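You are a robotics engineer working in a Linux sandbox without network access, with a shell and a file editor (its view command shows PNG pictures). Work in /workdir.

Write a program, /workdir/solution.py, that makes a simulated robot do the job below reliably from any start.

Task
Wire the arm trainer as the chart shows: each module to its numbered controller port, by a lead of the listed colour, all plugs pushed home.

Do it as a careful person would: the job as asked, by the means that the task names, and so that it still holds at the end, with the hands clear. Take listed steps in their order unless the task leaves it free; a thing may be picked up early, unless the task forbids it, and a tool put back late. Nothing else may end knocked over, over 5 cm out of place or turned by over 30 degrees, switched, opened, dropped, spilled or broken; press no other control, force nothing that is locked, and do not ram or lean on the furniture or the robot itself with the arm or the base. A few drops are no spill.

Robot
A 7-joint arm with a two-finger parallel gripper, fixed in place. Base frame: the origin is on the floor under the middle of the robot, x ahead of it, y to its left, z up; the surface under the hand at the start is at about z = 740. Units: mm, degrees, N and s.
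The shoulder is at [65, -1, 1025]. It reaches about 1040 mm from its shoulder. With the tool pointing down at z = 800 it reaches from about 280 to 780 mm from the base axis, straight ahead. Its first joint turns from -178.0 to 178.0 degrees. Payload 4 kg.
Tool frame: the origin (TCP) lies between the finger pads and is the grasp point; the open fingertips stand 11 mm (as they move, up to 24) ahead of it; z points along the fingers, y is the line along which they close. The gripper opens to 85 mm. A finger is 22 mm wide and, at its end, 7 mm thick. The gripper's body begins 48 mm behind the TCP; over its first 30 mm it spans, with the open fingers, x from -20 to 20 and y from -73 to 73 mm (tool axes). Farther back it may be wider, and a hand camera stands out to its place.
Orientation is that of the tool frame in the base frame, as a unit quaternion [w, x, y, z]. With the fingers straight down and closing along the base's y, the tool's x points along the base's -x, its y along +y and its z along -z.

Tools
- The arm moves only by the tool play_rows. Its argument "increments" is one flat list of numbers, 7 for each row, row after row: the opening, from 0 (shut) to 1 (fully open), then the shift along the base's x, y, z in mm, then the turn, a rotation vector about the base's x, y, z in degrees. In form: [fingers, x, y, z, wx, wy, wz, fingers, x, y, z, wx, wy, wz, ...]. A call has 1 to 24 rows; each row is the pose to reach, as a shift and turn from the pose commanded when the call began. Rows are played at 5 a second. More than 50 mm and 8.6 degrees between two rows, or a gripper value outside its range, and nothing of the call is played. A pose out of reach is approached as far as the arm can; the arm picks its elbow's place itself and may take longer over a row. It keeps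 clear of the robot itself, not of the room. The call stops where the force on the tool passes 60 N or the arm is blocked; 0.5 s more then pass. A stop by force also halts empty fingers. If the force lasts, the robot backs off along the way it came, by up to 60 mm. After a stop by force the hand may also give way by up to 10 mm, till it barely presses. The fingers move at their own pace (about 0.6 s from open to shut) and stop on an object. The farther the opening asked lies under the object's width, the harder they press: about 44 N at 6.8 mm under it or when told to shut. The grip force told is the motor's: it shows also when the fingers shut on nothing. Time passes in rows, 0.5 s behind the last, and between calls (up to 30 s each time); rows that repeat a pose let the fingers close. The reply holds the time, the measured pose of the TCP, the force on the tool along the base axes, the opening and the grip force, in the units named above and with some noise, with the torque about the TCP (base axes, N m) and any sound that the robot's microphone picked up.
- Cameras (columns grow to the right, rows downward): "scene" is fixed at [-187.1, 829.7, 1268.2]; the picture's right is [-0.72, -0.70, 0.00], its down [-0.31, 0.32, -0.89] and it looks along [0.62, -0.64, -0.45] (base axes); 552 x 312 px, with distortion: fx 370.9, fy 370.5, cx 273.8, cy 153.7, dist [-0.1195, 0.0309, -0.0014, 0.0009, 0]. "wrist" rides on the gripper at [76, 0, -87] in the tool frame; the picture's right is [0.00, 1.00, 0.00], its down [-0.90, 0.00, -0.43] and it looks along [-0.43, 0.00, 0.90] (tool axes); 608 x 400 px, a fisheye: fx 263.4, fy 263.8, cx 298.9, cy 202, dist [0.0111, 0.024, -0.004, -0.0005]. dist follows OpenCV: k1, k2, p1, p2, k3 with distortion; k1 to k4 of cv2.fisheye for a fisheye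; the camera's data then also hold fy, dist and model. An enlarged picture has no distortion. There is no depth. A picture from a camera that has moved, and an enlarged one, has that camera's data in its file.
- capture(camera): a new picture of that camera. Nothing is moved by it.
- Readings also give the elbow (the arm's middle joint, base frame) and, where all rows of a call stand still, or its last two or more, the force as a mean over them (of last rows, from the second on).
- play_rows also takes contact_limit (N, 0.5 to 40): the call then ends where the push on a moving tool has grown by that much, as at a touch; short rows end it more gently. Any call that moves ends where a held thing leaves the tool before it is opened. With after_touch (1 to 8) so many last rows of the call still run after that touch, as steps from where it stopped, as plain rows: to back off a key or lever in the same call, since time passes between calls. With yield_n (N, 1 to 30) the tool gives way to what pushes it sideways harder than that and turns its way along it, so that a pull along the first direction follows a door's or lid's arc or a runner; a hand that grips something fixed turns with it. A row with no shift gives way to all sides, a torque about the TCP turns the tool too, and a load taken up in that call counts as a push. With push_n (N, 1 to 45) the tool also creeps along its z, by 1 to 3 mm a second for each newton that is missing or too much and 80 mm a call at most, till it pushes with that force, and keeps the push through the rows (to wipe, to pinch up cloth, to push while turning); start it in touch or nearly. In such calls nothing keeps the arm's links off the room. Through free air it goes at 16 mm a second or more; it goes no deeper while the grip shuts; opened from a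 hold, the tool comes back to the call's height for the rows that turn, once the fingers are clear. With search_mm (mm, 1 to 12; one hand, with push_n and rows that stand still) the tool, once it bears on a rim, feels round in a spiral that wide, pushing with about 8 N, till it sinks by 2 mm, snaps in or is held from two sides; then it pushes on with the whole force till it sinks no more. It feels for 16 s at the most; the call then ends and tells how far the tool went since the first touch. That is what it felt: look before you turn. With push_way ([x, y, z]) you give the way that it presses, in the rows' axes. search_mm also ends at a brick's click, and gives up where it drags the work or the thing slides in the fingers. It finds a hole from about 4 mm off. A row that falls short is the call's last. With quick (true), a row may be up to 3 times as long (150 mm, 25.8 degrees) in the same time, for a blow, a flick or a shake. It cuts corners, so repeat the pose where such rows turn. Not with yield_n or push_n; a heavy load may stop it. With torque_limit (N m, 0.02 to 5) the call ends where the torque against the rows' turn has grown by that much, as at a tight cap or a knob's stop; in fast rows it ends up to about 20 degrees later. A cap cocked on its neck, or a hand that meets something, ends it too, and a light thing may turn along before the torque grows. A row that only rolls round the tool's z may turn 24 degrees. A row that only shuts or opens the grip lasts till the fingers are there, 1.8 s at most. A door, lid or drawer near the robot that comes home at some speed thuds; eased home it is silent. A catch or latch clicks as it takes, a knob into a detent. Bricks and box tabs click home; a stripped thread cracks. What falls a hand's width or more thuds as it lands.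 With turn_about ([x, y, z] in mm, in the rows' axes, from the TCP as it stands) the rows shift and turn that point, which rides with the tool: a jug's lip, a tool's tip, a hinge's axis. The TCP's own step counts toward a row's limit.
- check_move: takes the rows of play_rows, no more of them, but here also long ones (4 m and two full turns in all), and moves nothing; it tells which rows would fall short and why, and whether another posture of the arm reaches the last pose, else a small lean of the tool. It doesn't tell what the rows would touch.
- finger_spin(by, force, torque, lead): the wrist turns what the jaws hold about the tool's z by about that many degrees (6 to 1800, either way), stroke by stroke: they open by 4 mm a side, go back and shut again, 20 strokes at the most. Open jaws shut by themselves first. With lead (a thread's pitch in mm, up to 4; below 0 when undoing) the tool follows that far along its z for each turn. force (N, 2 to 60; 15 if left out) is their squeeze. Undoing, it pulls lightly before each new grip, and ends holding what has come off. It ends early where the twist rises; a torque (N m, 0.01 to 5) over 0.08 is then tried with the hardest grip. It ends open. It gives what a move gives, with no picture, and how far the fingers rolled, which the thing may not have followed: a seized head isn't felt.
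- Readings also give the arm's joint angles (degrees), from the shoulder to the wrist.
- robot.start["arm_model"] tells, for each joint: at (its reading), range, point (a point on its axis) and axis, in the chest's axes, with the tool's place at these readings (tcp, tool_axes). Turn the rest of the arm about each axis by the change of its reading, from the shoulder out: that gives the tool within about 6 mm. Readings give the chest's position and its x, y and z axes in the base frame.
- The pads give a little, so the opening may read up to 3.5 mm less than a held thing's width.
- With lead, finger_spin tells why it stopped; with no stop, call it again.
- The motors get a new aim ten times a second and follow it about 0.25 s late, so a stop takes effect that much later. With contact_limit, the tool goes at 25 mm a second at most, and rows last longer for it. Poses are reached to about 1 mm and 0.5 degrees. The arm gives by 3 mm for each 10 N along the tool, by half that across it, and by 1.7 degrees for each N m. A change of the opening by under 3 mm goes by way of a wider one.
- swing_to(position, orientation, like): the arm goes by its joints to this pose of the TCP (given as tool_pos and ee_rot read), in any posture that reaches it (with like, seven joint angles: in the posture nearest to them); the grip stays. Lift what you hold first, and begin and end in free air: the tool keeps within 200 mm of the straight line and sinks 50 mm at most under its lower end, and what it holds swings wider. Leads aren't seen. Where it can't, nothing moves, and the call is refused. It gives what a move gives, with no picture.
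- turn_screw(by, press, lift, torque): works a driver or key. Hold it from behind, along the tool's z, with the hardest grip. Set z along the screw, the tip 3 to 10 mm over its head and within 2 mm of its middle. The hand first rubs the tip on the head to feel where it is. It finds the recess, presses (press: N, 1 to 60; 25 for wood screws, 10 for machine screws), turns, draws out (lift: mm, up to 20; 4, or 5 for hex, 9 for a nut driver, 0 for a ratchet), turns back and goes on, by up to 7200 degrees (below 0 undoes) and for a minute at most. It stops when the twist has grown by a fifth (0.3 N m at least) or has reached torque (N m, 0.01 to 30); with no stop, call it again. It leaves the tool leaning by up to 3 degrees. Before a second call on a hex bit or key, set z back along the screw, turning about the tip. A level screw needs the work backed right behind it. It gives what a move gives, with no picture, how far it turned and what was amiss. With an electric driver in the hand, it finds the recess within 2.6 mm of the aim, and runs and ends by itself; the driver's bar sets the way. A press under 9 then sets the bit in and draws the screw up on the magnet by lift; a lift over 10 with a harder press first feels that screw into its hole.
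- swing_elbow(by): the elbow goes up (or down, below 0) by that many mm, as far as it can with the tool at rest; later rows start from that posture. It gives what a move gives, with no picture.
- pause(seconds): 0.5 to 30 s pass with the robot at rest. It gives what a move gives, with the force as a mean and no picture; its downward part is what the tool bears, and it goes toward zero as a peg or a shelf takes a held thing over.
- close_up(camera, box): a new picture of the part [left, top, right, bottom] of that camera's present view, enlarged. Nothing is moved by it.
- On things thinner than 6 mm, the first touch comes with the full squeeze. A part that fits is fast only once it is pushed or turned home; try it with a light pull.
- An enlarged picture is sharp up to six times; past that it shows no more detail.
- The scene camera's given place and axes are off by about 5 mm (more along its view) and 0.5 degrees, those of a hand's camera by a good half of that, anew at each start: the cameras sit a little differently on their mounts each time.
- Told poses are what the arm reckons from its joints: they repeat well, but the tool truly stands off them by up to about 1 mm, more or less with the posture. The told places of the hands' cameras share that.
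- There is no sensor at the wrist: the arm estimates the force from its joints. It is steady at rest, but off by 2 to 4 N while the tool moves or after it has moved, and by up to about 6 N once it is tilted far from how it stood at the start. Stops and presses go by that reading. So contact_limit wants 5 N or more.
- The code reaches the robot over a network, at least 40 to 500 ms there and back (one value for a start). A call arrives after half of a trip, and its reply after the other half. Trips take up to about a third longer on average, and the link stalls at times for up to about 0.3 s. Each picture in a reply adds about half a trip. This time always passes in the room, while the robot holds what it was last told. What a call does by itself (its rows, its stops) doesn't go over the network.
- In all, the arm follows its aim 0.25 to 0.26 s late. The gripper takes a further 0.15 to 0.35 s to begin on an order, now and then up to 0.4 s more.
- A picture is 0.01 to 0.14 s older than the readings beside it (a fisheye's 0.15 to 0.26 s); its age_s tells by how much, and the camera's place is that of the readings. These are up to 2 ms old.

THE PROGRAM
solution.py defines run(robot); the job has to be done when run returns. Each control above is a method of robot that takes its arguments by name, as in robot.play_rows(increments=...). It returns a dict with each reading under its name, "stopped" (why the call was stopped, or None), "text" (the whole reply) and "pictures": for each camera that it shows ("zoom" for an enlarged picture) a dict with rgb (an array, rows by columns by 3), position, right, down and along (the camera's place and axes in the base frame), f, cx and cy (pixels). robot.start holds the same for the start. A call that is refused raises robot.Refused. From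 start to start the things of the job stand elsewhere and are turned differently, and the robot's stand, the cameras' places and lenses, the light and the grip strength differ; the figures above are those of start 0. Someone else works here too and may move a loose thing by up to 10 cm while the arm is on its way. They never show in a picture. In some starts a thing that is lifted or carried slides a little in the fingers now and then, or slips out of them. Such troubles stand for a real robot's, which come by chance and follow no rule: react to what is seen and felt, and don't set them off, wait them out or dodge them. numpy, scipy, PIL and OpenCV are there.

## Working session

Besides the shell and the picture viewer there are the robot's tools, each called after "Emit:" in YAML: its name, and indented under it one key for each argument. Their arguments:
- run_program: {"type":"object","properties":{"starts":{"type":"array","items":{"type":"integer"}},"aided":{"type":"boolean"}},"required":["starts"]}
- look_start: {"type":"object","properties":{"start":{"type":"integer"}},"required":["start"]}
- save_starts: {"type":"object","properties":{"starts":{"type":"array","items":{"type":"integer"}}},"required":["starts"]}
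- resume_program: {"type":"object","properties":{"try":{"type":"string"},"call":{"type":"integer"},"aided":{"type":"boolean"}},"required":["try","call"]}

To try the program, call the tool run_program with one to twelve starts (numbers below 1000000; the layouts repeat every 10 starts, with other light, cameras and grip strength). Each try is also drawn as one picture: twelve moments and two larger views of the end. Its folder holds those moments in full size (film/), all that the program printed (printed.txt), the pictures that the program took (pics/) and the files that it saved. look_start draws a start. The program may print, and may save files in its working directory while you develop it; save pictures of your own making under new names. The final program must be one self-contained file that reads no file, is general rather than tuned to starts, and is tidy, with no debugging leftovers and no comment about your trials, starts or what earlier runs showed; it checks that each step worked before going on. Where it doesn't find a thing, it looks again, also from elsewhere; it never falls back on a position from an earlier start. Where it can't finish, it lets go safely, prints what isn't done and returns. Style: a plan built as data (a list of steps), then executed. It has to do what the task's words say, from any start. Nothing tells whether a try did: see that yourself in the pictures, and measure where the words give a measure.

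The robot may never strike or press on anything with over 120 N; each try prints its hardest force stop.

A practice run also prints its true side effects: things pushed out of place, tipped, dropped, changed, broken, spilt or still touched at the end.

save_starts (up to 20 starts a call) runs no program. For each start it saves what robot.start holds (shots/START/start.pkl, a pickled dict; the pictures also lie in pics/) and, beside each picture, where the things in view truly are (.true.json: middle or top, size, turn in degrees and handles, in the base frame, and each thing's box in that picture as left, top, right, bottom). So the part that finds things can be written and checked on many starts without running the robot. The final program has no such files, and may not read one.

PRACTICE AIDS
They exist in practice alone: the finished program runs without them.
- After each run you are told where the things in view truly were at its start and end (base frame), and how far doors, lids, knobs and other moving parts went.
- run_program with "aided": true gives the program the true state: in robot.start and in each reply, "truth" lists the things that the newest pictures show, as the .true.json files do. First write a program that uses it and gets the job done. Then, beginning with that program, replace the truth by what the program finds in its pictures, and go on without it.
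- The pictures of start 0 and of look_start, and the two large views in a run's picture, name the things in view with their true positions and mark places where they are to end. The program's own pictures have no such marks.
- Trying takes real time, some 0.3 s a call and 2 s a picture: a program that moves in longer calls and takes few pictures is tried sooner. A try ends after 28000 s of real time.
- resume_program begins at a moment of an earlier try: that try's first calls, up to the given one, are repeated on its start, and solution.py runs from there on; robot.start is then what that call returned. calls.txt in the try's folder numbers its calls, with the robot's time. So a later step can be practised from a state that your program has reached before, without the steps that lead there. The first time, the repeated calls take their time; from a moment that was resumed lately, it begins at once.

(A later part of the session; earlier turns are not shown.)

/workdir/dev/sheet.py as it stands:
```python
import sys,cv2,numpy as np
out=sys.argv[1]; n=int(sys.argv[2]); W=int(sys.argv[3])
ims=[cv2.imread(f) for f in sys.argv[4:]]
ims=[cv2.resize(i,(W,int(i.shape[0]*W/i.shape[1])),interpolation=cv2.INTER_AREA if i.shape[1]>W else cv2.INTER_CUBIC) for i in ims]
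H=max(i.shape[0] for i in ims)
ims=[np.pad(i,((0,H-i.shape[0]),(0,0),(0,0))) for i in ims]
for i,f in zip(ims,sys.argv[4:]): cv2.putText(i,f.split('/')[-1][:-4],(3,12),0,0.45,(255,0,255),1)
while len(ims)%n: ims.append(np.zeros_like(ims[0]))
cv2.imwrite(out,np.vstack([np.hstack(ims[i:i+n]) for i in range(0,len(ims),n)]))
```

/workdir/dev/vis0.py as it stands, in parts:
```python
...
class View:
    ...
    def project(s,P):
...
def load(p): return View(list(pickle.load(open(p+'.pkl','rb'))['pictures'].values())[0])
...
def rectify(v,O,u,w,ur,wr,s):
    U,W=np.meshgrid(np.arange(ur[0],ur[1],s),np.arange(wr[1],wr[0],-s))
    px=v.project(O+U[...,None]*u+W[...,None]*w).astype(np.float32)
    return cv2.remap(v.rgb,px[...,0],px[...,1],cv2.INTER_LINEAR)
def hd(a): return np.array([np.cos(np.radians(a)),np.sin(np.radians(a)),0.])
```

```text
truly, at the end (base frame, mm): orange lead middle [329.0, 499.0, 753.0]; orange plug middle [383.0, 419.0, 756.0], turned -39.0 degrees; orange plug middle [410.0, 446.0, 756.0], turned -48.0 degrees; orange lead middle [901.0, 35.0, 753.0]; orange plug middle [820.0, 87.0, 756.0], turned -41.0 degrees; orange plug middle [847.0, 114.0, 756.0], turned -47.0 degrees; yellow lead middle [177.0, 346.0, 753.0]; yellow plug middle [231.0, 266.0, 756.0], turned -39.0 degrees; yellow plug middle [258.0, 293.0, 756.0], turned -48.0 degrees; yellow lead middle [749.0, -119.0, 753.0]; yellow plug middle [668.0, -66.0, 756.0], turned -41.0 degrees; yellow plug middle [695.0, -39.0, 756.0], turned -47.0 degrees; blue lead middle [380.0, 550.0, 753.0]; blue lead middle [799.0, -67.0, 753.0]; blue plug middle [719.0, -15.0, 756.0], turned -40.0 degrees; blue plug middle [746.0, 12.0, 756.0], turned -45.0 degrees
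, 54.7, 52.8] | elbow: [70.0, -1.1, 1445.8] | joints allow a turn about the tool's z of: [220.0, -120.0] | chest position: [-0.1, 0.0, 1024.9] | chest axes: [[1.0, 0.0, 0.0], [0.0, 1.0, 0.0], [0.0, 0.0, 1.0]] []
[capture 2.1s] taken ['wrist']
[close_up 2.5s] 2.24 times; it has an f, cx and cy of its own ['zoom']
[close_up 2.0s] 2.25 times; it has an f, cx and cy of its own ['zoom']
[close_up 2.0s] 0.87 times; it has an f, cx and cy of its own ['zoom']
[close_up 1.7s] 0.87 times; it has an f, cx and cy of its own ['zoom']
[play_rows 1.7s] t: 7.6 | tool_pos: [471.4, 129.5, 1042.7] | ee_rot: [-0.15, 0.851, 0.36, 0.351] | force: [0.0, 2.9, -0.4] | mean force: [-0.32, 2.19, 0.48] | torque: [-0.19, -0.07, -0.29] | opening: 85.0 | finger_force: 0.1 | joint angles: [26.8, -0.1, 33.5, 125.8, -59.8, 40.5, 95.4] | elbow: [66.1, -4.0, 1446.1] | joints allow a turn about the tool's z of: [270.0, -80.0] | chest position: [-0.1, 0.0, 1024.9] | chest axes: [[1.0, 0.0, 0.0], [0.0, 1.0, 0.0], [0.0, 0.0, 1.0]] []
[capture 1.6s] taken ['wrist']
[close_up 1.1s] 2.04 times; it has an f, cx and cy of its own ['zoom']
[close_up 1.2s] 2.88 times; it has an f, cx and cy of its own ['zoom']
[close_up 1.2s] 2.88 times; it has an f, cx and cy of its own ['zoom']
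[play_rows 2.3s] t: 11.4 | tool_pos: [528.7, 75.3, 987.1] | ee_rot: [-0.156, 0.439, 0.85, 0.244] | force: [-0.9, -1.0, 0.5] | mean force: [-0.71, -0.41, 0.5] | torque: [0.04, -0.05, -0.15] | opening: 85.0 | finger_force: 0.1 | joint angles: [9.5, 32.8, 33.5, 87.4, -47.0, 86.0, 160.1] | elbow: [288.8, 32.0, 1376.7] | joints allow a turn about the tool's z of: [350.0, -20.0] | chest position: [-0.1, 0.0, 1024.9] | chest axes: [[1.0, 0.0, 0.0], [0.0, 1.0, 0.0], [0.0, 0.0, 1.0]] []
[capture 1.7s] taken ['wrist']
[close_up 1.2s] 2.14 times; it has an f, cx and cy of its own ['zoom']
[play_rows 5.1s] t: 18.1 | tool_pos: [415.3, 184.7, 987.7] | ee_rot: [-0.068, 0.917, -0.275, 0.282] | force: [-0.1, 1.9, 0.2] | mean force: [-0.44, 1.67, 0.03] | torque: [-0.1, 0.12, -0.33] | opening: 85.0 | finger_force: 0.2 | joint angles: [105.8, 59.8, 122.2, 127.7, -64.5, 64.0, 2.2] | elbow: [-25.0, 356.9, 1231.9] | joints allow a turn about the tool's z of: [190.0, -120.0] | chest position: [-0.1, 0.0, 1024.9] | chest axes: [[1.0, 0.0, 0.0], [0.0, 1.0, 0.0], [0.0, 0.0, 1.0]] []
[capture 1.9s] taken ['wrist']
[close_up 1.5s] 2.14 times; it has an f, cx and cy of its own ['zoom']
[close_up 1.3s] 1.45 times; it has an f, cx and cy of its own ['zoom']

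start 6: the program ran to its end; ended at 16 s after 18 calls; force stops 0; side effects: none; picture: runs/005_start6/film.png
truly, at the start (base frame, mm): orange lead middle [404.0, 486.0, 753.0]; orange plug middle [458.0, 407.0, 756.0], turned -39.0 degrees; orange plug middle [485.0, 434.0, 756.0], turned -48.0 degrees; orange lead middle [977.0, 24.0, 753.0]; orange plug middle [897.0, 76.0, 756.0], turned -41.0 degrees; yellow lead middle [253.0, 333.0, 753.0]; yellow plug middle [307.0, 253.0, 756.0], turned -39.0 degrees; yellow plug middle [334.0, 280.0, 756.0], turned -48.0 degrees; yellow lead middle [826.0, -130.0, 753.0]; blue lead middle [455.0, 538.0, 753.0]; blue plug middle [509.0, 458.0, 756.0], turned -37.0 degrees; blue plug middle [536.0, 485.0, 756.0], turned -46.0 degrees; blue lead middle [876.0, -79.0, 753.0]; blue plug middle [796.0, -26.0, 756.0], turned -40.0 degrees; green lead middle [304.0, 384.0, 753.0]; green plug middle [358.0, 304.0, 756.0], turned -49.0 degrees
truly, at the end (base frame, mm): orange lead middle [404.0, 486.0, 753.0]; orange plug middle [458.0, 407.0, 756.0], turned -39.0 degrees; orange plug middle [485.0, 434.0, 756.0], turned -48.0 degrees; orange lead middle [977.0, 24.0, 753.0]; orange plug middle [897.0, 76.0, 756.0], turned -41.0 degrees; orange plug middle [923.0, 104.0, 756.0], turned -46.0 degrees; yellow lead middle [253.0, 333.0, 753.0]; yellow plug middle [307.0, 253.0, 756.0], turned -39.0 degrees; yellow plug middle [334.0, 280.0, 756.0], turned -48.0 degrees; yellow lead middle [826.0, -130.0, 753.0]; yellow plug middle [745.0, -78.0, 756.0], turned -41.0 degrees; yellow plug middle [772.0, -50.0, 756.0], turned -46.0 degrees; blue lead middle [455.0, 538.0, 753.0]; blue plug middle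 [509.0, 458.0, 756.0], turned -37.0 degrees; blue plug middle [536.0, 485.0, 756.0], turned -46.0 degrees; blue lead middle [876.0, -79.0, 753.0]
-36.4, 65.1, 68.3] | elbow: [175.0, 64.1, 1424.8] | joints allow a turn about the tool's z of: [270.0, -110.0] | chest position: [-0.0, 0.1, 1024.7] | chest axes: [[1.0, 0.0, 0.0], [0.0, 1.0, 0.0], [0.0, 0.0, 1.0]] []
[capture 2.5s] taken ['wrist']
[close_up 1.9s] 2.24 times; it has an f, cx and cy of its own ['zoom']
[close_up 1.9s] 2.24 times; it has an f, cx and cy of its own ['zoom']
[close_up 2.6s] 0.87 times; it has an f, cx and cy of its own ['zoom']
[close_up 1.5s] 0.87 times; it has an f, cx and cy of its own ['zoom']
[play_rows 1.3s] t: 6.8 | tool_pos: [573.1, 116.9, 1042.2] | ee_rot: [-0.154, 0.845, 0.377, 0.348] | force: [0.5, -1.9, 1.4] | mean force: [1.0, -1.94, 1.46] | torque: [0.19, 0.09, 0.22] | opening: 85.1 | finger_force: 0.0 | joint angles: [21.0, 15.9, 35.4, 109.2, -65.4, 52.6, 99.9] | elbow: [173.0, 36.2, 1429.1] | joints allow a turn about the tool's z of: [280.0, -80.0] | chest position: [-0.0, 0.1, 1024.7] | chest axes: [[1.0, 0.0, 0.0], [0.0, 1.0, 0.0], [0.0, 0.0, 1.0]] []
[capture 1.4s] taken ['wrist']
[close_up 2.3s] 2.04 times; it has an f, cx and cy of its own ['zoom']
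[close_up 1.5s] 2.87 times; it has an f, cx and cy of its own ['zoom']
[close_up 1.7s] 2.88 times; it has an f, cx and cy of its own ['zoom']
[play_rows 2.2s] t: 10.1 | tool_pos: [632.5, 65.5, 987.4] | ee_rot: [-0.159, 0.424, 0.858, 0.242] | force: [2.4, -0.9, 0.3] | mean force: [2.8, -1.03, -0.34] | torque: [0.23, 0.07, 0.22] | opening: 85.1 | finger_force: 0.0 | joint angles: [0.0, 45.9, 22.7, 59.8, -46.1, 93.5, 149.9] | elbow: [363.8, -5.8, 1316.1] | joints allow a turn about the tool's z of: [330.0, -30.0] | chest position: [-0.0, 0.1, 1024.7] | chest axes: [[1.0, 0.0, 0.0], [0.0, 1.0, 0.0], [0.0, 0.0, 1.0]] []
[capture 1.9s] taken ['wrist']
[close_up 1.3s] 2.14 times; it has an f, cx and cy of its own ['zoom']
[play_rows 3.6s] t: 15.4 | tool_pos: [516.3, 171.1, 987.3] | ee_rot: [-0.071, 0.922, -0.259, 0.279] | force: [1.1, -2.2, 0.4] | mean force: [1.01, -0.95, 0.28] | torque: [0.24, 0.21, 0.19] | opening: 85.1 | finger_force: 0.0 | joint angles: [91.7, 34.0, 89.7, 117.5, -49.7, 35.2, -9.0] | elbow: [64.9, 241.0, 1369.9] | joints allow a turn about the tool's z of: [180.0, -260.0] | chest position: [-0.0, 0.1, 1024.7] | chest axes: [[1.0, 0.0, 0.0], [0.0, 1.0, 0.0], [0.0, 0.0, 1.0]] []
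[capture 1.9s] taken ['wrist']
[close_up 1.2s] 2.14 times; it has an f, cx and cy of its own ['zoom']
[close_up 1.6s] 1.45 times; it has an f, cx and cy of its own ['zoom']

start 7: the program ran to its end; ended at 17 s after 18 calls; force stops 0; side effects: none; picture: runs/005_start7/film.png
truly, at the start (base frame, mm): orange lead middle [403.0, 499.0, 753.0]; orange plug middle [457.0, 419.0, 756.0], turned -38.0 degrees; orange plug middle [484.0, 446.0, 756.0], turned -48.0 degrees; orange lead middle [976.0, 37.0, 753.0]; orange plug middle [923.0, 117.0, 756.0], turned -46.0 degrees; yellow lead middle [252.0, 345.0, 753.0]; yellow plug middle [306.0, 265.0, 756.0], turned -38.0 degrees; yellow plug middle [333.0, 292.0, 756.0], turned -48.0 degrees; yellow lead middle [825.0, -117.0, 753.0]; blue lead middle [453.0, 550.0, 753.0]; blue plug middle [508.0, 471.0, 756.0], turned -37.0 degrees; blue plug middle [534.0, 498.0, 756.0], turned -46.0 degrees; blue lead middle [876.0, -65.0, 753.0]; blue plug middle [795.0, -13.0, 756.0], turned -40.0 degrees; green lead middle [303.0, 396.0, 753.0]; green plug middle [356.0, 316.0, 756.0], turned -49.0 degrees
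truly, at the end (base frame, mm): orange lead middle [403.0, 499.0, 753.0]; orange plug middle [457.0, 419.0, 756.0], turned -38.0 degrees; orange plug middle [484.0, 446.0, 756.0], turned -48.0 degrees; orange lead middle [976.0, 37.0, 753.0]; orange plug middle [896.0, 90.0, 756.0], turned -41.0 degrees; orange plug middle [923.0, 117.0, 756.0], turned -46.0 degrees; yellow lead middle [252.0, 345.0, 753.0]; yellow plug middle [306.0, 265.0, 756.0], turned -38.0 degrees; yellow plug middle [333.0, 292.0, 756.0], turned -48.0 degrees; yellow lead middle [825.0, -117.0, 753.0]; yellow plug middle [745.0, -65.0, 756.0], turned -41.0 degrees; yellow plug middle [771.0, -37.0, 756.0], turned -46.0 degrees; blue lead middle [453.0, 550.0, 753.0]; blue plug middle [508.0, 471.0, 756.0], turned -37.0 degrees; blue plug middle [534.0, 498.0, 756.0], turned -46.0 degrees; blue lead middle [876.0, -65.0, 753.0]
-31.0, 61.3, 61.8] | elbow: [170.0, 43.1, 1429.0] | joints allow a turn about the tool's z of: [260.0, -120.0] | chest position: [0.1, 0.0, 1024.9] | chest axes: [[1.0, 0.0, 0.0], [0.0, 1.0, 0.0], [0.0, 0.0, 1.0]] []
[capture 2.2s] taken ['wrist']
[close_up 2.6s] 2.24 times; it has an f, cx and cy of its own ['zoom']
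[close_up 2.0s] 2.25 times; it has an f, cx and cy of its own ['zoom']
[close_up 1.8s] 0.87 times; it has an f, cx and cy of its own ['zoom']
[close_up 2.2s] 0.86 times; it has an f, cx and cy of its own ['zoom']
[play_rows 1.3s] t: 7.2 | tool_pos: [573.2, 137.4, 1042.5] | ee_rot: [-0.154, 0.846, 0.375, 0.348] | force: [2.2, -0.3, 0.6] | mean force: [2.29, -0.01, 0.63] | torque: [-0.25, 0.26, 0.12] | opening: 85.0 | finger_force: 0.0 | joint angles: [9.1, 14.3, 16.0, 109.0, -61.0, 45.0, 94.1] | elbow: [164.8, 10.9, 1431.8] | joints allow a turn about the tool's z of: [270.0, -80.0] | chest position: [0.1, 0.0, 1024.9] | chest axes: [[1.0, 0.0, 0.0], [0.0, 1.0, 0.0], [0.0, 0.0, 1.0]] []
[capture 2.7s] taken ['wrist']
[close_up 1.5s] 2.04 times; it has an f, cx and cy of its own ['zoom']
[close_up 1.4s] 2.88 times; it has an f, cx and cy of its own ['zoom']
[close_up 1.6s] 2.88 times; it has an f, cx and cy of its own ['zoom']
[play_rows 2.3s] t: 10.9 | tool_pos: [633.0, 85.5, 987.3] | ee_rot: [-0.16, 0.425, 0.858, 0.241] | force: [0.6, -1.5, -0.5] | mean force: [0.51, -1.61, 0.34] | torque: [-0.07, 0.12, -0.17] | opening: 85.0 | finger_force: 0.0 | joint angles: [-4.1, 44.6, 9.0, 60.2, -38.0, 88.2, 144.1] | elbow: [355.0, -26.9, 1324.2] | joints allow a turn about the tool's z of: [330.0, -80.0] | chest position: [0.1, 0.0, 1024.9] | chest axes: [[1.0, 0.0, 0.0], [0.0, 1.0, 0.0], [0.0, 0.0, 1.0]] []
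[capture 2.2s] taken ['wrist']
[close_up 1.5s] 2.14 times; it has an f, cx and cy of its own ['zoom']
[play_rows 3.8s] t: 16.6 | tool_pos: [516.0, 190.8, 987.2] | ee_rot: [-0.071, 0.921, -0.26, 0.28] | force: [0.5, -0.6, 0.9] | mean force: [0.48, -0.23, 0.71] | torque: [-0.09, 0.22, 0.15] | opening: 85.0 | finger_force: 0.0 | joint angles: [92.2, 32.1, 84.8, 115.8, -42.2, 32.5, -18.9] | elbow: [61.9, 229.0, 1377.9] | joints allow a turn about the tool's z of: [180.0, -270.0] | chest position: [0.1, 0.0, 1024.9] | chest axes: [[1.0, 0.0, 0.0], [0.0, 1.0, 0.0], [0.0, 0.0, 1.0]] []
[capture 2.3s] taken ['wrist']
[close_up 2.1s] 2.14 times; it has an f, cx and cy of its own ['zoom']
[close_up 1.7s] 1.45 times; it has an f, cx and cy of its own ['zoom']

start 8: the program ran to its end; ended at 20 s after 18 calls; force stops 0; side effects: none; picture: runs/005_start8/film.png
truly, at the start (base frame, mm): orange lead middle [326.0, 500.0, 753.0]; orange plug middle [382.0, 422.0, 756.0], turned -37.0 degrees; orange plug middle [408.0, 449.0, 756.0], turned -47.0 degrees; orange lead middle [909.0, 51.0, 753.0]; orange plug middle [828.0, 101.0, 756.0], turned -40.0 degrees; orange plug middle [854.0, 129.0, 756.0], turned -45.0 degrees; yellow lead middle [179.0, 343.0, 753.0]; yellow plug middle [234.0, 264.0, 756.0], turned -37.0 degrees; yellow plug middle [260.0, 292.0, 756.0], turned -47.0 degrees; yellow lead middle [762.0, -107.0, 753.0]; yellow plug middle [680.0, -56.0, 756.0], turned -40.0 degrees; yellow plug middle [706.0, -28.0, 756.0], turned -45.0 degrees; blue lead middle [376.0, 552.0, 753.0]; blue plug middle [432.0, 474.0, 756.0], turned -36.0 degrees; blue plug middle [458.0, 502.0, 756.0], turned -45.0 degrees; blue lead middle [811.0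, -54.0, 753.0]
truly, at the end (base frame, mm): orange lead middle [326.0, 500.0, 753.0]; orange plug middle [382.0, 422.0, 756.0], turned -37.0 degrees; orange plug middle [408.0, 449.0, 756.0], turned -47.0 degrees; orange lead middle [909.0, 51.0, 753.0]; orange plug middle [828.0, 101.0, 756.0], turned -40.0 degrees; orange plug middle [854.0, 129.0, 756.0], turned -45.0 degrees; yellow lead middle [179.0, 343.0, 753.0]; yellow plug middle [234.0, 264.0, 756.0], turned -37.0 degrees; yellow plug middle [260.0, 292.0, 756.0], turned -47.0 degrees; yellow lead middle [762.0, -107.0, 753.0]; yellow plug middle [680.0, -56.0, 756.0], turned -40.0 degrees; yellow plug middle [706.0, -28.0, 756.0], turned -45.0 degrees; blue lead middle [376.0, 552.0, 753.0]; blue plug middle [432.0, 474.0, 756.0], turned -36.0 degrees; blue plug middle [458.0, 502.0, 756.0], turned -45.0 degrees; blue lead middle [811.0, -54.0, 753.0]
.6, 53.3] | elbow: [76.0, 1.9, 1445.0] | joints allow a turn about the tool's z of: [230.0, -120.0] | chest position: [0.0, -0.3, 1024.8] | chest axes: [[1.0, 0.0, 0.0], [0.0, 1.0, 0.0], [0.0, 0.0, 1.0]] []
[capture 2.2s] taken ['wrist']
[close_up 2.2s] 2.25 times; it has an f, cx and cy of its own ['zoom']
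[close_up 1.9s] 2.25 times; it has an f, cx and cy of its own ['zoom']
[close_up 1.6s] 0.87 times; it has an f, cx and cy of its own ['zoom']
[close_up 1.8s] 0.86 times; it has an f, cx and cy of its own ['zoom']
[play_rows 1.8s] t: 7.9 | tool_pos: [473.6, 147.4, 1042.0] | ee_rot: [-0.156, 0.843, 0.379, 0.348] | force: [-3.4, 0.4, 0.9] | mean force: [-3.73, 0.17, 0.81] | torque: [-0.12, -0.26, -0.31] | opening: 85.2 | finger_force: 0.0 | joint angles: [24.9, 1.2, 29.2, 124.7, -60.4, 40.6, 95.8] | elbow: [74.1, -1.0, 1444.8] | joints allow a turn about the tool's z of: [270.0, -80.0] | chest position: [0.0, -0.3, 1024.8] | chest axes: [[1.0, 0.0, 0.0], [0.0, 1.0, 0.0], [0.0, 0.0, 1.0]] []
[capture 1.6s] taken ['wrist']
[close_up 1.3s] 2.03 times; it has an f, cx and cy of its own ['zoom']
[close_up 1.9s] 2.89 times; it has an f, cx and cy of its own ['zoom']
[close_up 1.7s] 2.88 times; it has an f, cx and cy of its own ['zoom']
[play_rows 2.4s] t: 12.0 | tool_pos: [533.0, 95.9, 987.3] | ee_rot: [-0.161, 0.425, 0.858, 0.24] | force: [-4.0, -0.1, -0.1] | mean force: [-4.22, -0.49, -0.13] | torque: [0.04, -0.48, -0.43] | opening: 85.2 | finger_force: 0.0 | joint angles: [9.2, 32.9, 29.0, 85.8, -45.5, 84.8, 157.7] | elbow: [289.2, 31.0, 1376.1] | joints allow a turn about the tool's z of: [350.0, -20.0] | chest position: [0.0, -0.3, 1024.8] | chest axes: [[1.0, 0.0, 0.0], [0.0, 1.0, 0.0], [0.0, 0.0, 1.0]] []
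[capture 2.4s] taken ['wrist']
[close_up 1.3s] 2.14 times; it has an f, cx and cy of its own ['zoom']
[play_rows 4.5s] t: 18.9 | tool_pos: [416.4, 200.2, 987.6] | ee_rot: [-0.073, 0.922, -0.258, 0.281] | force: [-2.9, 1.5, 2.2] | mean force: [-2.96, 1.86, 1.93] | torque: [-0.19, -0.12, 0.03] | opening: 85.2 | finger_force: 0.0 | joint angles: [107.2, 58.7, 120.2, 126.6, -64.6, 62.6, 1.5] | elbow: [-32.8, 350.8, 1239.0] | joints allow a turn about the tool's z of: [190.0, -110.0] | chest position: [0.0, -0.3, 1024.8] | chest axes: [[1.0, 0.0, 0.0], [0.0, 1.0, 0.0], [0.0, 0.0, 1.0]] []
[capture 2.6s] taken ['wrist']
[close_up 1.5s] 2.14 times; it has an f, cx and cy of its own ['zoom']
[close_up 2.3s] 1.45 times; it has an f, cx and cy of its own ['zoom']

start 9: the program ran to its end; ended at 26 s after 18 calls; force stops 0; side effects: none; picture: runs/005_start9/film.png
truly, at the start (base frame, mm): orange lead middle [322.0, 567.0, 753.0]; orange plug middle [377.0, 488.0, 756.0], turned -38.0 degrees; orange plug middle [403.0, 515.0, 756.0], turned -47.0 degrees; orange lead middle [899.0, 110.0, 753.0]; orange plug middle [818.0, 162.0, 756.0], turned -41.0 degrees; orange plug middle [844.0, 189.0, 756.0], turned -46.0 degrees; yellow lead middle [172.0, 412.0, 753.0]; yellow plug middle [227.0, 333.0, 756.0], turned -38.0 degrees; yellow plug middle [253.0, 360.0, 756.0], turned -47.0 degrees; yellow lead middle [749.0, -45.0, 753.0]; yellow plug middle [668.0, 6.0, 756.0], turned -41.0 degrees; yellow plug middle [694.0, 34.0, 756.0], turned -46.0 degrees; blue lead middle [372.0, 619.0, 753.0]; blue plug middle [427.0, 540.0, 756.0], turned -37.0 degrees; blue plug middle [453.0, 567.0, 756.0], turned -46.0 degrees; blue lead middle [799.0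, 7.0, 753.0]
truly, at the end (base frame, mm): orange lead middle [322.0, 567.0, 753.0]; orange plug middle [377.0, 488.0, 756.0], turned -38.0 degrees; orange plug middle [403.0, 515.0, 756.0], turned -47.0 degrees; orange lead middle [899.0, 110.0, 753.0]; orange plug middle [818.0, 162.0, 756.0], turned -41.0 degrees; orange plug middle [844.0, 189.0, 756.0], turned -46.0 degrees; yellow lead middle [172.0, 412.0, 753.0]; yellow plug middle [227.0, 333.0, 756.0], turned -38.0 degrees; yellow plug middle [253.0, 360.0, 756.0], turned -47.0 degrees; yellow lead middle [749.0, -45.0, 753.0]; yellow plug middle [668.0, 6.0, 756.0], turned -41.0 degrees; yellow plug middle [694.0, 34.0, 756.0], turned -46.0 degrees; blue lead middle [372.0, 619.0, 753.0]; blue plug middle [427.0, 540.0, 756.0], turned -37.0 degrees; blue plug middle [453.0, 567.0, 756.0], turned -46.0 degrees; blue lead middle [799.0, 7.0, 753.0]
.2, 50.6, 37.3] | elbow: [73.1, -1.9, 1444.9] | joints allow a turn about the tool's z of: [210.0, -130.0] | chest position: [0.0, -0.1, 1024.9] | chest axes: [[1.0, 0.0, 0.0], [0.0, 1.0, 0.0], [0.0, 0.0, 1.0]] []
[capture 2.2s] taken ['wrist']
[close_up 2.6s] 2.25 times; it has an f, cx and cy of its own ['zoom']
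[close_up 2.1s] 2.25 times; it has an f, cx and cy of its own ['zoom']
[close_up 2.1s] 0.87 times; it has an f, cx and cy of its own ['zoom']
[close_up 1.8s] 0.87 times; it has an f, cx and cy of its own ['zoom']
[play_rows 2.0s] t: 9.9 | tool_pos: [461.1, 199.2, 1042.4] | ee_rot: [-0.15, 0.851, 0.363, 0.35] | force: [-0.8, 0.3, 1.9] | mean force: [-0.74, 0.48, 1.72] | torque: [-0.16, -0.03, -0.18] | opening: 85.2 | finger_force: 0.0 | joint angles: [11.7, -0.2, 2.6, 126.0, -59.7, 29.5, 84.2] | elbow: [59.9, -5.9, 1446.0] | joints allow a turn about the tool's z of: [260.0, -90.0] | chest position: [0.0, -0.1, 1024.9] | chest axes: [[1.0, 0.0, 0.0], [0.0, 1.0, 0.0], [0.0, 0.0, 1.0]] []
[capture 2.3s] taken ['wrist']
[close_up 2.0s] 2.04 times; it has an f, cx and cy of its own ['zoom']
[close_up 1.9s] 2.88 times; it has an f, cx and cy of its own ['zoom']
[close_up 1.6s] 2.88 times; it has an f, cx and cy of its own ['zoom']
[play_rows 2.5s] t: 15.4 | tool_pos: [518.5, 145.6, 986.9] | ee_rot: [-0.155, 0.439, 0.851, 0.242] | force: [1.0, 0.8, -0.2] | mean force: [0.54, 0.7, 0.36] | torque: [-0.23, 0.1, -0.09] | opening: 85.2 | finger_force: 0.0 | joint angles: [0.9, 28.1, 6.0, 90.6, -37.8, 72.3, 145.3] | elbow: [259.1, -1.9, 1396.1] | joints allow a turn about the tool's z of: [340.0, -120.0] | chest position: [0.0, -0.1, 1024.9] | chest axes: [[1.0, 0.0, 0.0], [0.0, 1.0, 0.0], [0.0, 0.0, 1.0]] []
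[capture 2.2s] taken ['wrist']
[close_up 1.6s] 2.13 times; it has an f, cx and cy of its own ['zoom']
[play_rows 5.5s] t: 23.8 | tool_pos: [405.3, 254.4, 986.7] | ee_rot: [-0.066, 0.917, -0.275, 0.28] | force: [-1.2, 0.2, 1.9] | mean force: [-1.03, 0.1, 1.85] | torque: [0.17, -0.27, -0.07] | opening: 85.2 | finger_force: 0.0 | joint angles: [108.2, 68.7, 122.2, 120.2, -65.6, 72.6, -10.3] | elbow: [-49.0, 379.1, 1172.1] | joints allow a turn about the tool's z of: [170.0, -170.0] | chest position: [0.0, -0.1, 1024.9] | chest axes: [[1.0, 0.0, 0.0], [0.0, 1.0, 0.0], [0.0, 0.0, 1.0]] []
[capture 2.5s] taken ['wrist']
[close_up 2.6s] 2.14 times; it has an f, cx and cy of its own ['zoom']
[close_up 2.8s] 1.45 times; it has an f, cx and cy of its own ['zoom']
```

```bash
cd /workdir; for d in runs/0*; do echo $d $(stat -c %y $d/* | sort | sed -n '1p;$p' | cut -c12-19); done; for d in runs/00[5-9]* runs/01*; do head -1 $d/printed.txt; grep -o "^\[.* [0-9.]*s\]" $d/printed.txt | tr -d 's]' | awk '{s+=$2} END {print s}'; grep -c short $d/printed.txt; done
```

```text
runs/002_start1 07:45:03 07:45:03
runs/003_start0 00:00:00 08:10:22
runs/004_start0 00:00:00 08:14:22
runs/005_start0 00:00:00 08:19:59
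runs/005_start1 00:00:00 08:19:14
runs/005_start2 00:00:00 08:19:38
runs/005_start3 00:00:00 08:19:38
runs/005_start4 00:00:00 08:19:13
runs/005_start5 00:00:00 08:20:00
runs/005_start6 00:00:00 08:19:31
runs/005_start7 00:00:00 08:19:35
runs/005_start8 00:00:00 08:19:06
runs/005_start9 00:00:00 08:19:13
[540. 260. 780.] -46
34.4
0
[540. 280. 780.] -44
42.6
0
[590. 220. 780.] -42
40.5
0
[590. 200. 780.] -44
40.7
0
[590. 170. 780.] -46
43.1
0
[530. 190. 780.] -44
35.2
0
[630. 180. 780.] -42
36
0
[630. 200. 780.] -42
38.6
0
[530. 210. 780.] -42
38.7
0
[520. 260. 780.] -44
44.2
0
head: cannot open 'runs/01*/printed.txt' for reading: No such file or directory
grep: runs/01*/printed.txt: No such file or directory
grep: runs/01*/printed.txt: No such file or directory
```

```bash
cd /workdir; cat > dev/m3.py <<'E'
import sys; sys.path.insert(0,'dev')
from vis0 import *
out=[];ch=[]
for s in range(10):
    d=f'runs/005_start{s}/'
    C,ang=pickle.load(open(d+'C.pkl','rb'))
    im=rectify(load(d+'v0'),C*[1,1,0]+[0,0,745],hd(ang),hd(ang+90),(-640,640),(-320,400),2.67)
    out.append(im); ch.append(cv2.resize(load(d+'v1c').rgb,(480,330)))
a=np.vstack([np.hstack(out[i:i+4]) for i in (0,4)])
b=np.vstack([np.hstack(ch[i:i+4]) for i in (0,4)])
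c=np.hstack([np.pad(out[8],((0,60),(0,0),(0,0))),np.pad(out[9],((0,60),(0,0),(0,0))),ch[8],ch[9]])
cv2.imwrite('v/a.png',np.vstack([a,b,c])[...,::-1])
E
python dev/m3.py
```

```text
(no output)
```

View /workdir/v/a.png

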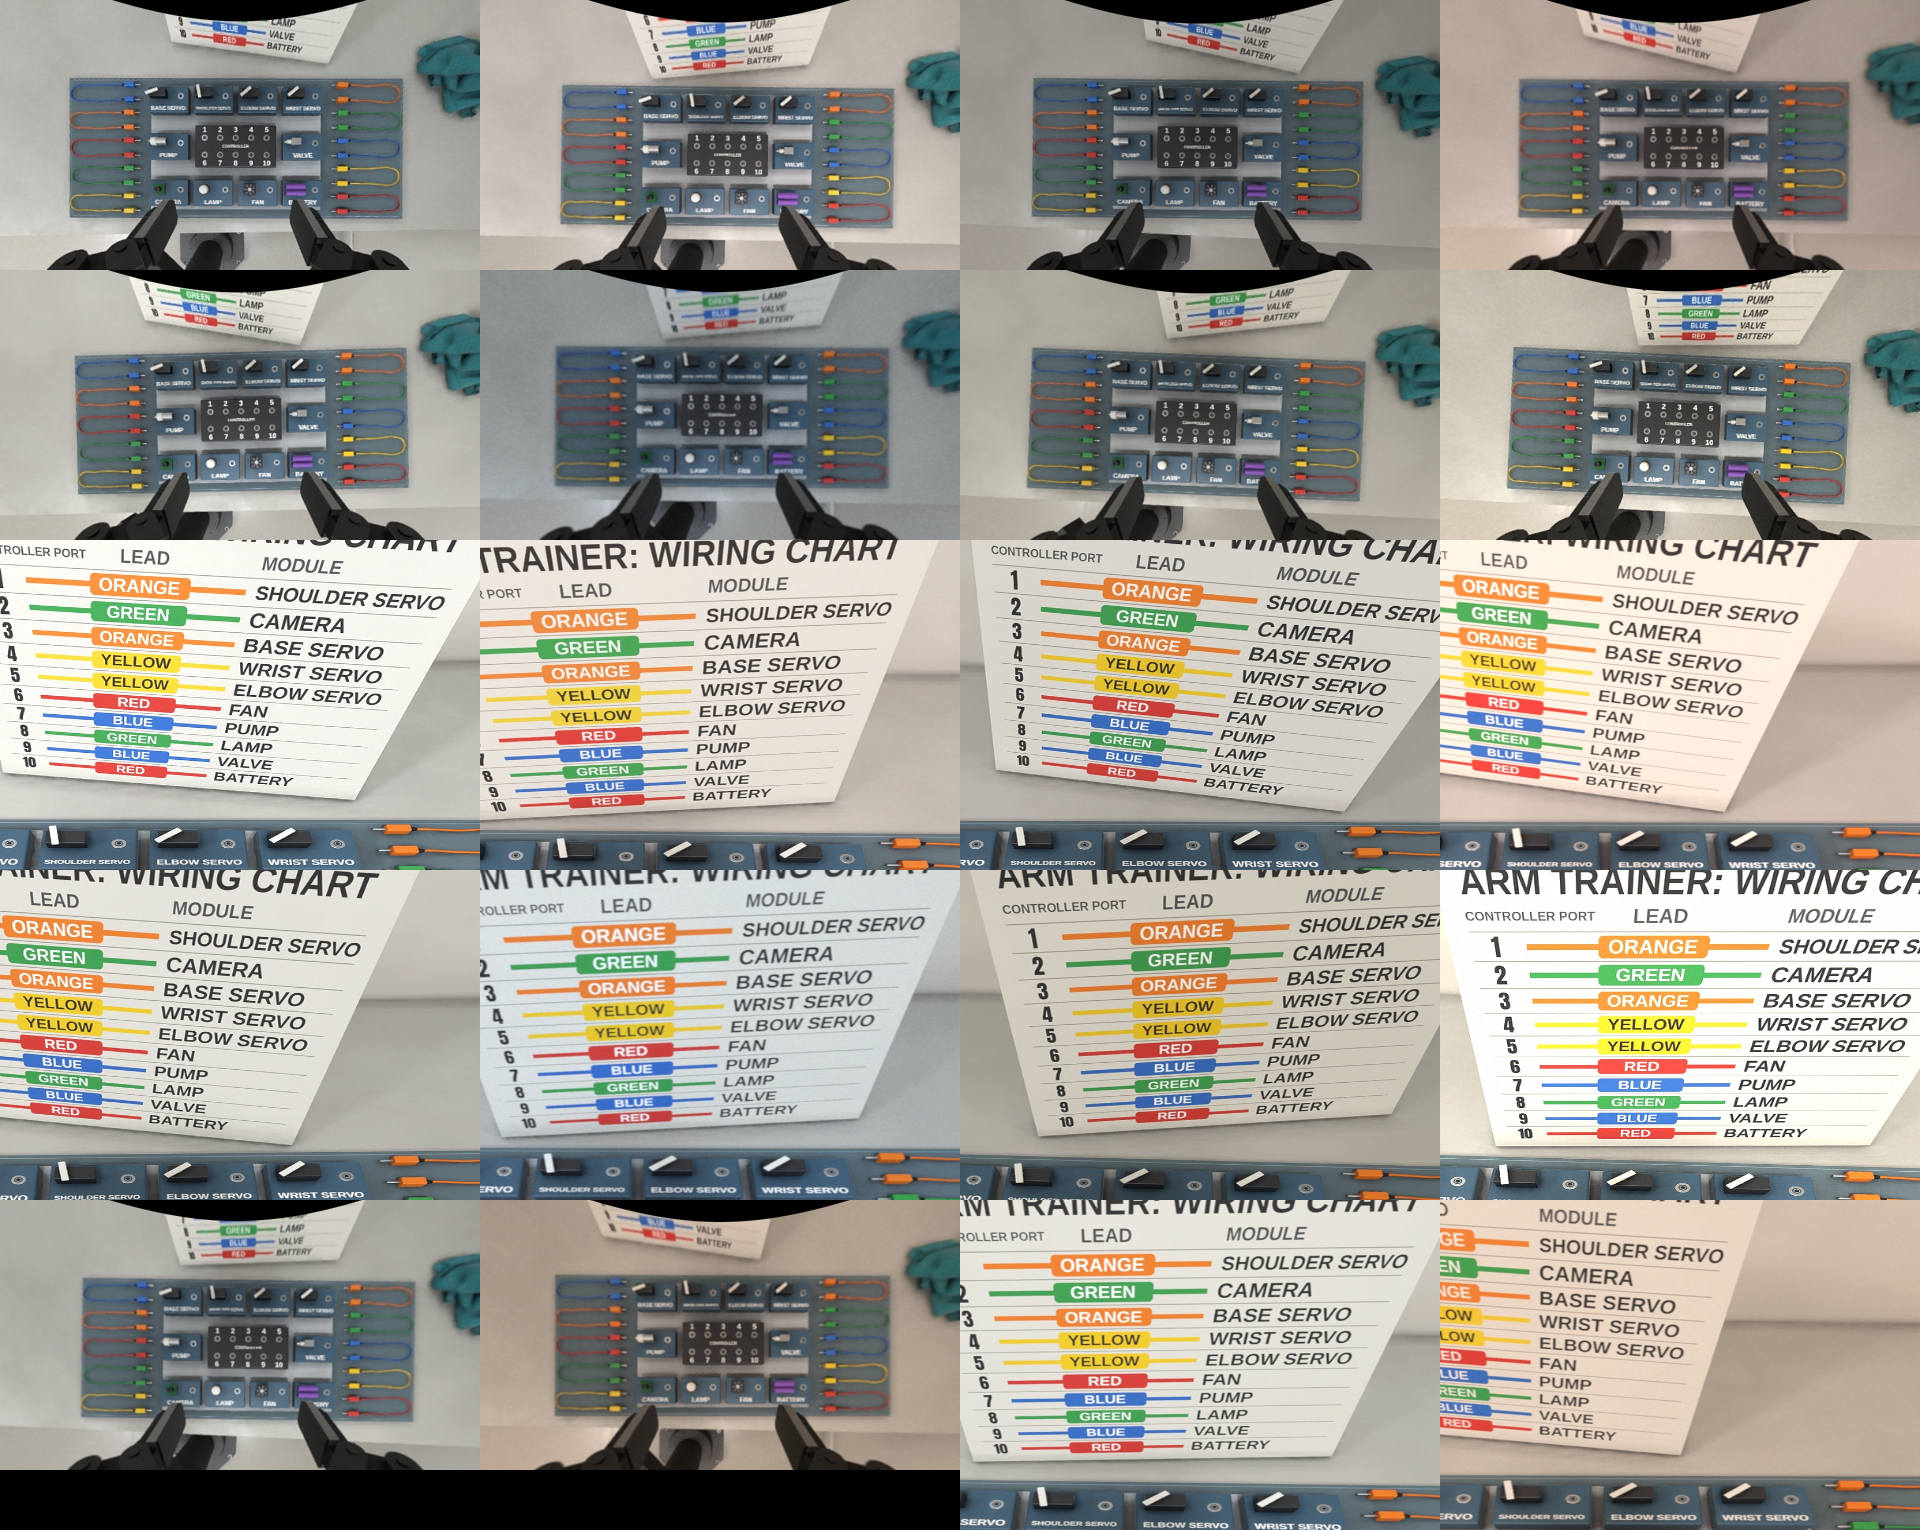

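```bash
cd /workdir; cat > dev/m4.py <<'E'
import sys; sys.path.insert(0,'dev')
from vis0 import *
s_=0.4
r=np.hypot(*np.mgrid[-25:26,-25:26])*s_
T=(((r>4.4)&(r<7.6))*1.0+((r>2.2)&(r<3.0))*0.8).astype(np.float32); T=cv2.GaussianBlur(T,(0,0),0.8)
def rings(v,C,u,w):
    im=rectify(v,C,u,w,(-260,260),(-200,200),s_).astype(np.float32).min(2)
    m=cv2.matchTemplate(im,T,cv2.TM_CCOEFF_NORMED)
    pk=(m==cv2.dilate(m,np.ones((15,15))))&(m>0.75); pk[[0,-1]]=0; pk[:,[0,-1]]=0
    for y,x in zip(*np.nonzero(pk)):
        dx=0.5*(m[y,x-1]-m[y,x+1])/(m[y,x-1]-2*m[y,x]+m[y,x+1]); dy=0.5*(m[y-1,x]-m[y+1,x])/(m[y-1,x]-2*m[y,x]+m[y+1,x])
        P=C+u*(-260+(x+dx+25)*s_)+w*(200-(y+dy+25)*s_)
        yield P,v.project(P),m[y,x]
for s in range(10):
    d=f'runs/005_start{s}/'
    C,ang=pickle.load(open(d+'C.pkl','rb'))
    V={n:load(d+n) for n in ['v0a','v0b','v1a','v1b','v2a','v3a']}
    groups=[]
    for n,v in V.items():
        for o in rings(v,C,hd(ang),hd(ang+90)):
            for g in groups:
                if np.linalg.norm(g[0][1]-o[0])<14: g.append((n,*o));break
            else: groups.append([(n,*o)])
    ng=len(groups)
    idx=np.array([i for i,g in enumerate(groups) for o in g]); O=[o for g in groups for o in g]
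    Rs=np.array([V[o[0]].R for o in O]); cs=np.array([V[o[0]].c for o in O]); xy=np.array([(o[2]-V[o[0]].pp)/V[o[0]].f for o in O])
    def res(x):
        P=np.column_stack([x[7:].reshape(-1,2),np.full(ng,x[6])])[idx]
        X=(np.einsum('ni,nij->nj',P-cs,Rs)-x[:3])@Rot.from_rotvec(x[3:6],degrees=True).as_matrix()
        return np.concatenate([((X[:,:2]/X[:,2:]-xy)*X[:,2:]).ravel()/0.3,x[:3]/3,x[3:6]/0.4])
    x0=np.concatenate([np.zeros(6),[780],np.ravel([g[0][1][:2] for g in groups])])
    o=least_squares(res,x0,loss='soft_l1'); x=o.x
    sd=np.sqrt(np.diag(np.linalg.inv(o.jac.T@o.jac)))[:7]
    # predicted vs. seen finger symmetry column
    f=load(d+'fing'); g=f.rgb.astype(float).max(2)
    Rc=Rot.from_rotvec(x[3:6],degrees=True).as_matrix()
    X=(np.array([0,0.9024*(76-11)*1+0,0])*0+np.array([0,-0.9024*(11-76)-0.4309*(11+87),-0.4309*(11-76)+0.9024*(11+87)])-x[:3])@Rc
    px=X[:2]/X[2]*f.f+f.pp
    row=int(px[1]+6); dark=g[row]<np.percentile(g[row],50)*1.0
    P=x[7:].reshape(-1,2); dd=np.linalg.norm(P[:,None]-P[None],axis=2)
    print(s,ng,len(O),'dt',x[:3].round(1),'dr',x[3:6].round(2),'z',x[6].round(1),'rms',(np.std(o.fun[:-6])*0.3).round(2),'pitch',dd[(dd>36)&(dd<40)].mean().round(2),'sd',sd.round(2) if s==0 else '')
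    im=f.rgb.copy()
    for y in (-42.6,42.6):
      for xx,zz in ((11,11),(-11,11),(11,-26.5)):
        X=(np.array([y,-0.9024*(xx-76)-0.4309*(zz+87),-0.4309*(xx-76)+0.9024*(zz+87)])-x[:3])@Rc
        px=X[:2]/X[2]*f.f+f.pp; cv2.circle(im,(int(round(px[0])),int(round(px[1]))),1,(255,0,0),-1)
    cv2.imwrite(f'v/f{s}.png',im[40:260,:,::-1])
    pickle.dump(x,open(d+'cal.pkl','wb'))
E
python dev/m4.py; python dev/sheet.py v/a.png 2 900 v/f[0-5].png
```

```text
0 20 82 dt [4.8 1.4 1.7] dr [-0.09  0.02  0.07] z 778.3 rms 0.1 pitch 38.03 sd [0.35 0.44 0.33 0.06 0.05 0.04 0.38]
1 20 77 dt [-2.1 -2.3  0.5] dr [ 0.1  -0.03 -0.07] z 779.2 rms 0.03 pitch 37.99 sd 
2 20 81 dt [-0.3  0.  -1.8] dr [-0.1   0.1  -0.08] z 779.8 rms 0.06 pitch 37.85 sd 
3 20 81 dt [ 2.4 -2.  -3.2] dr [-0.15 -0.09  0.18] z 779.6 rms 0.04 pitch 37.97 sd 
4 20 82 dt [-3.5 -0.2 -1.7] dr [-0.16 -0.16  0.18] z 779.2 rms 0.05 pitch 38.05 sd 
5 20 81 dt [ 2.3 -0.6  2. ] dr [-0.03 -0.12  0.27] z 777.4 rms 0.14 pitch 38.19 sd 
6 20 80 dt [-1.4 -1.9  0.6] dr [-0.03  0.16  0.24] z 779.0 rms 0.07 pitch 38.12 sd 
7 19 77 dt [-1.9  0.9  8. ] dr [ 0.12  0.04 -0.25] z 779.5 rms 0.04 pitch 37.9 sd 
8 20 78 dt [-0.4 -0.2  0.4] dr [-0.14 -0.15  0.02] z 779.2 rms 0.05 pitch 37.96 sd 
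9 20 81 dt [ 1.5 -1.2  5. ] dr [ 0.05  0.26 -0.01] z 779.8 rms 0.04 pitch 37.9 sd 
```

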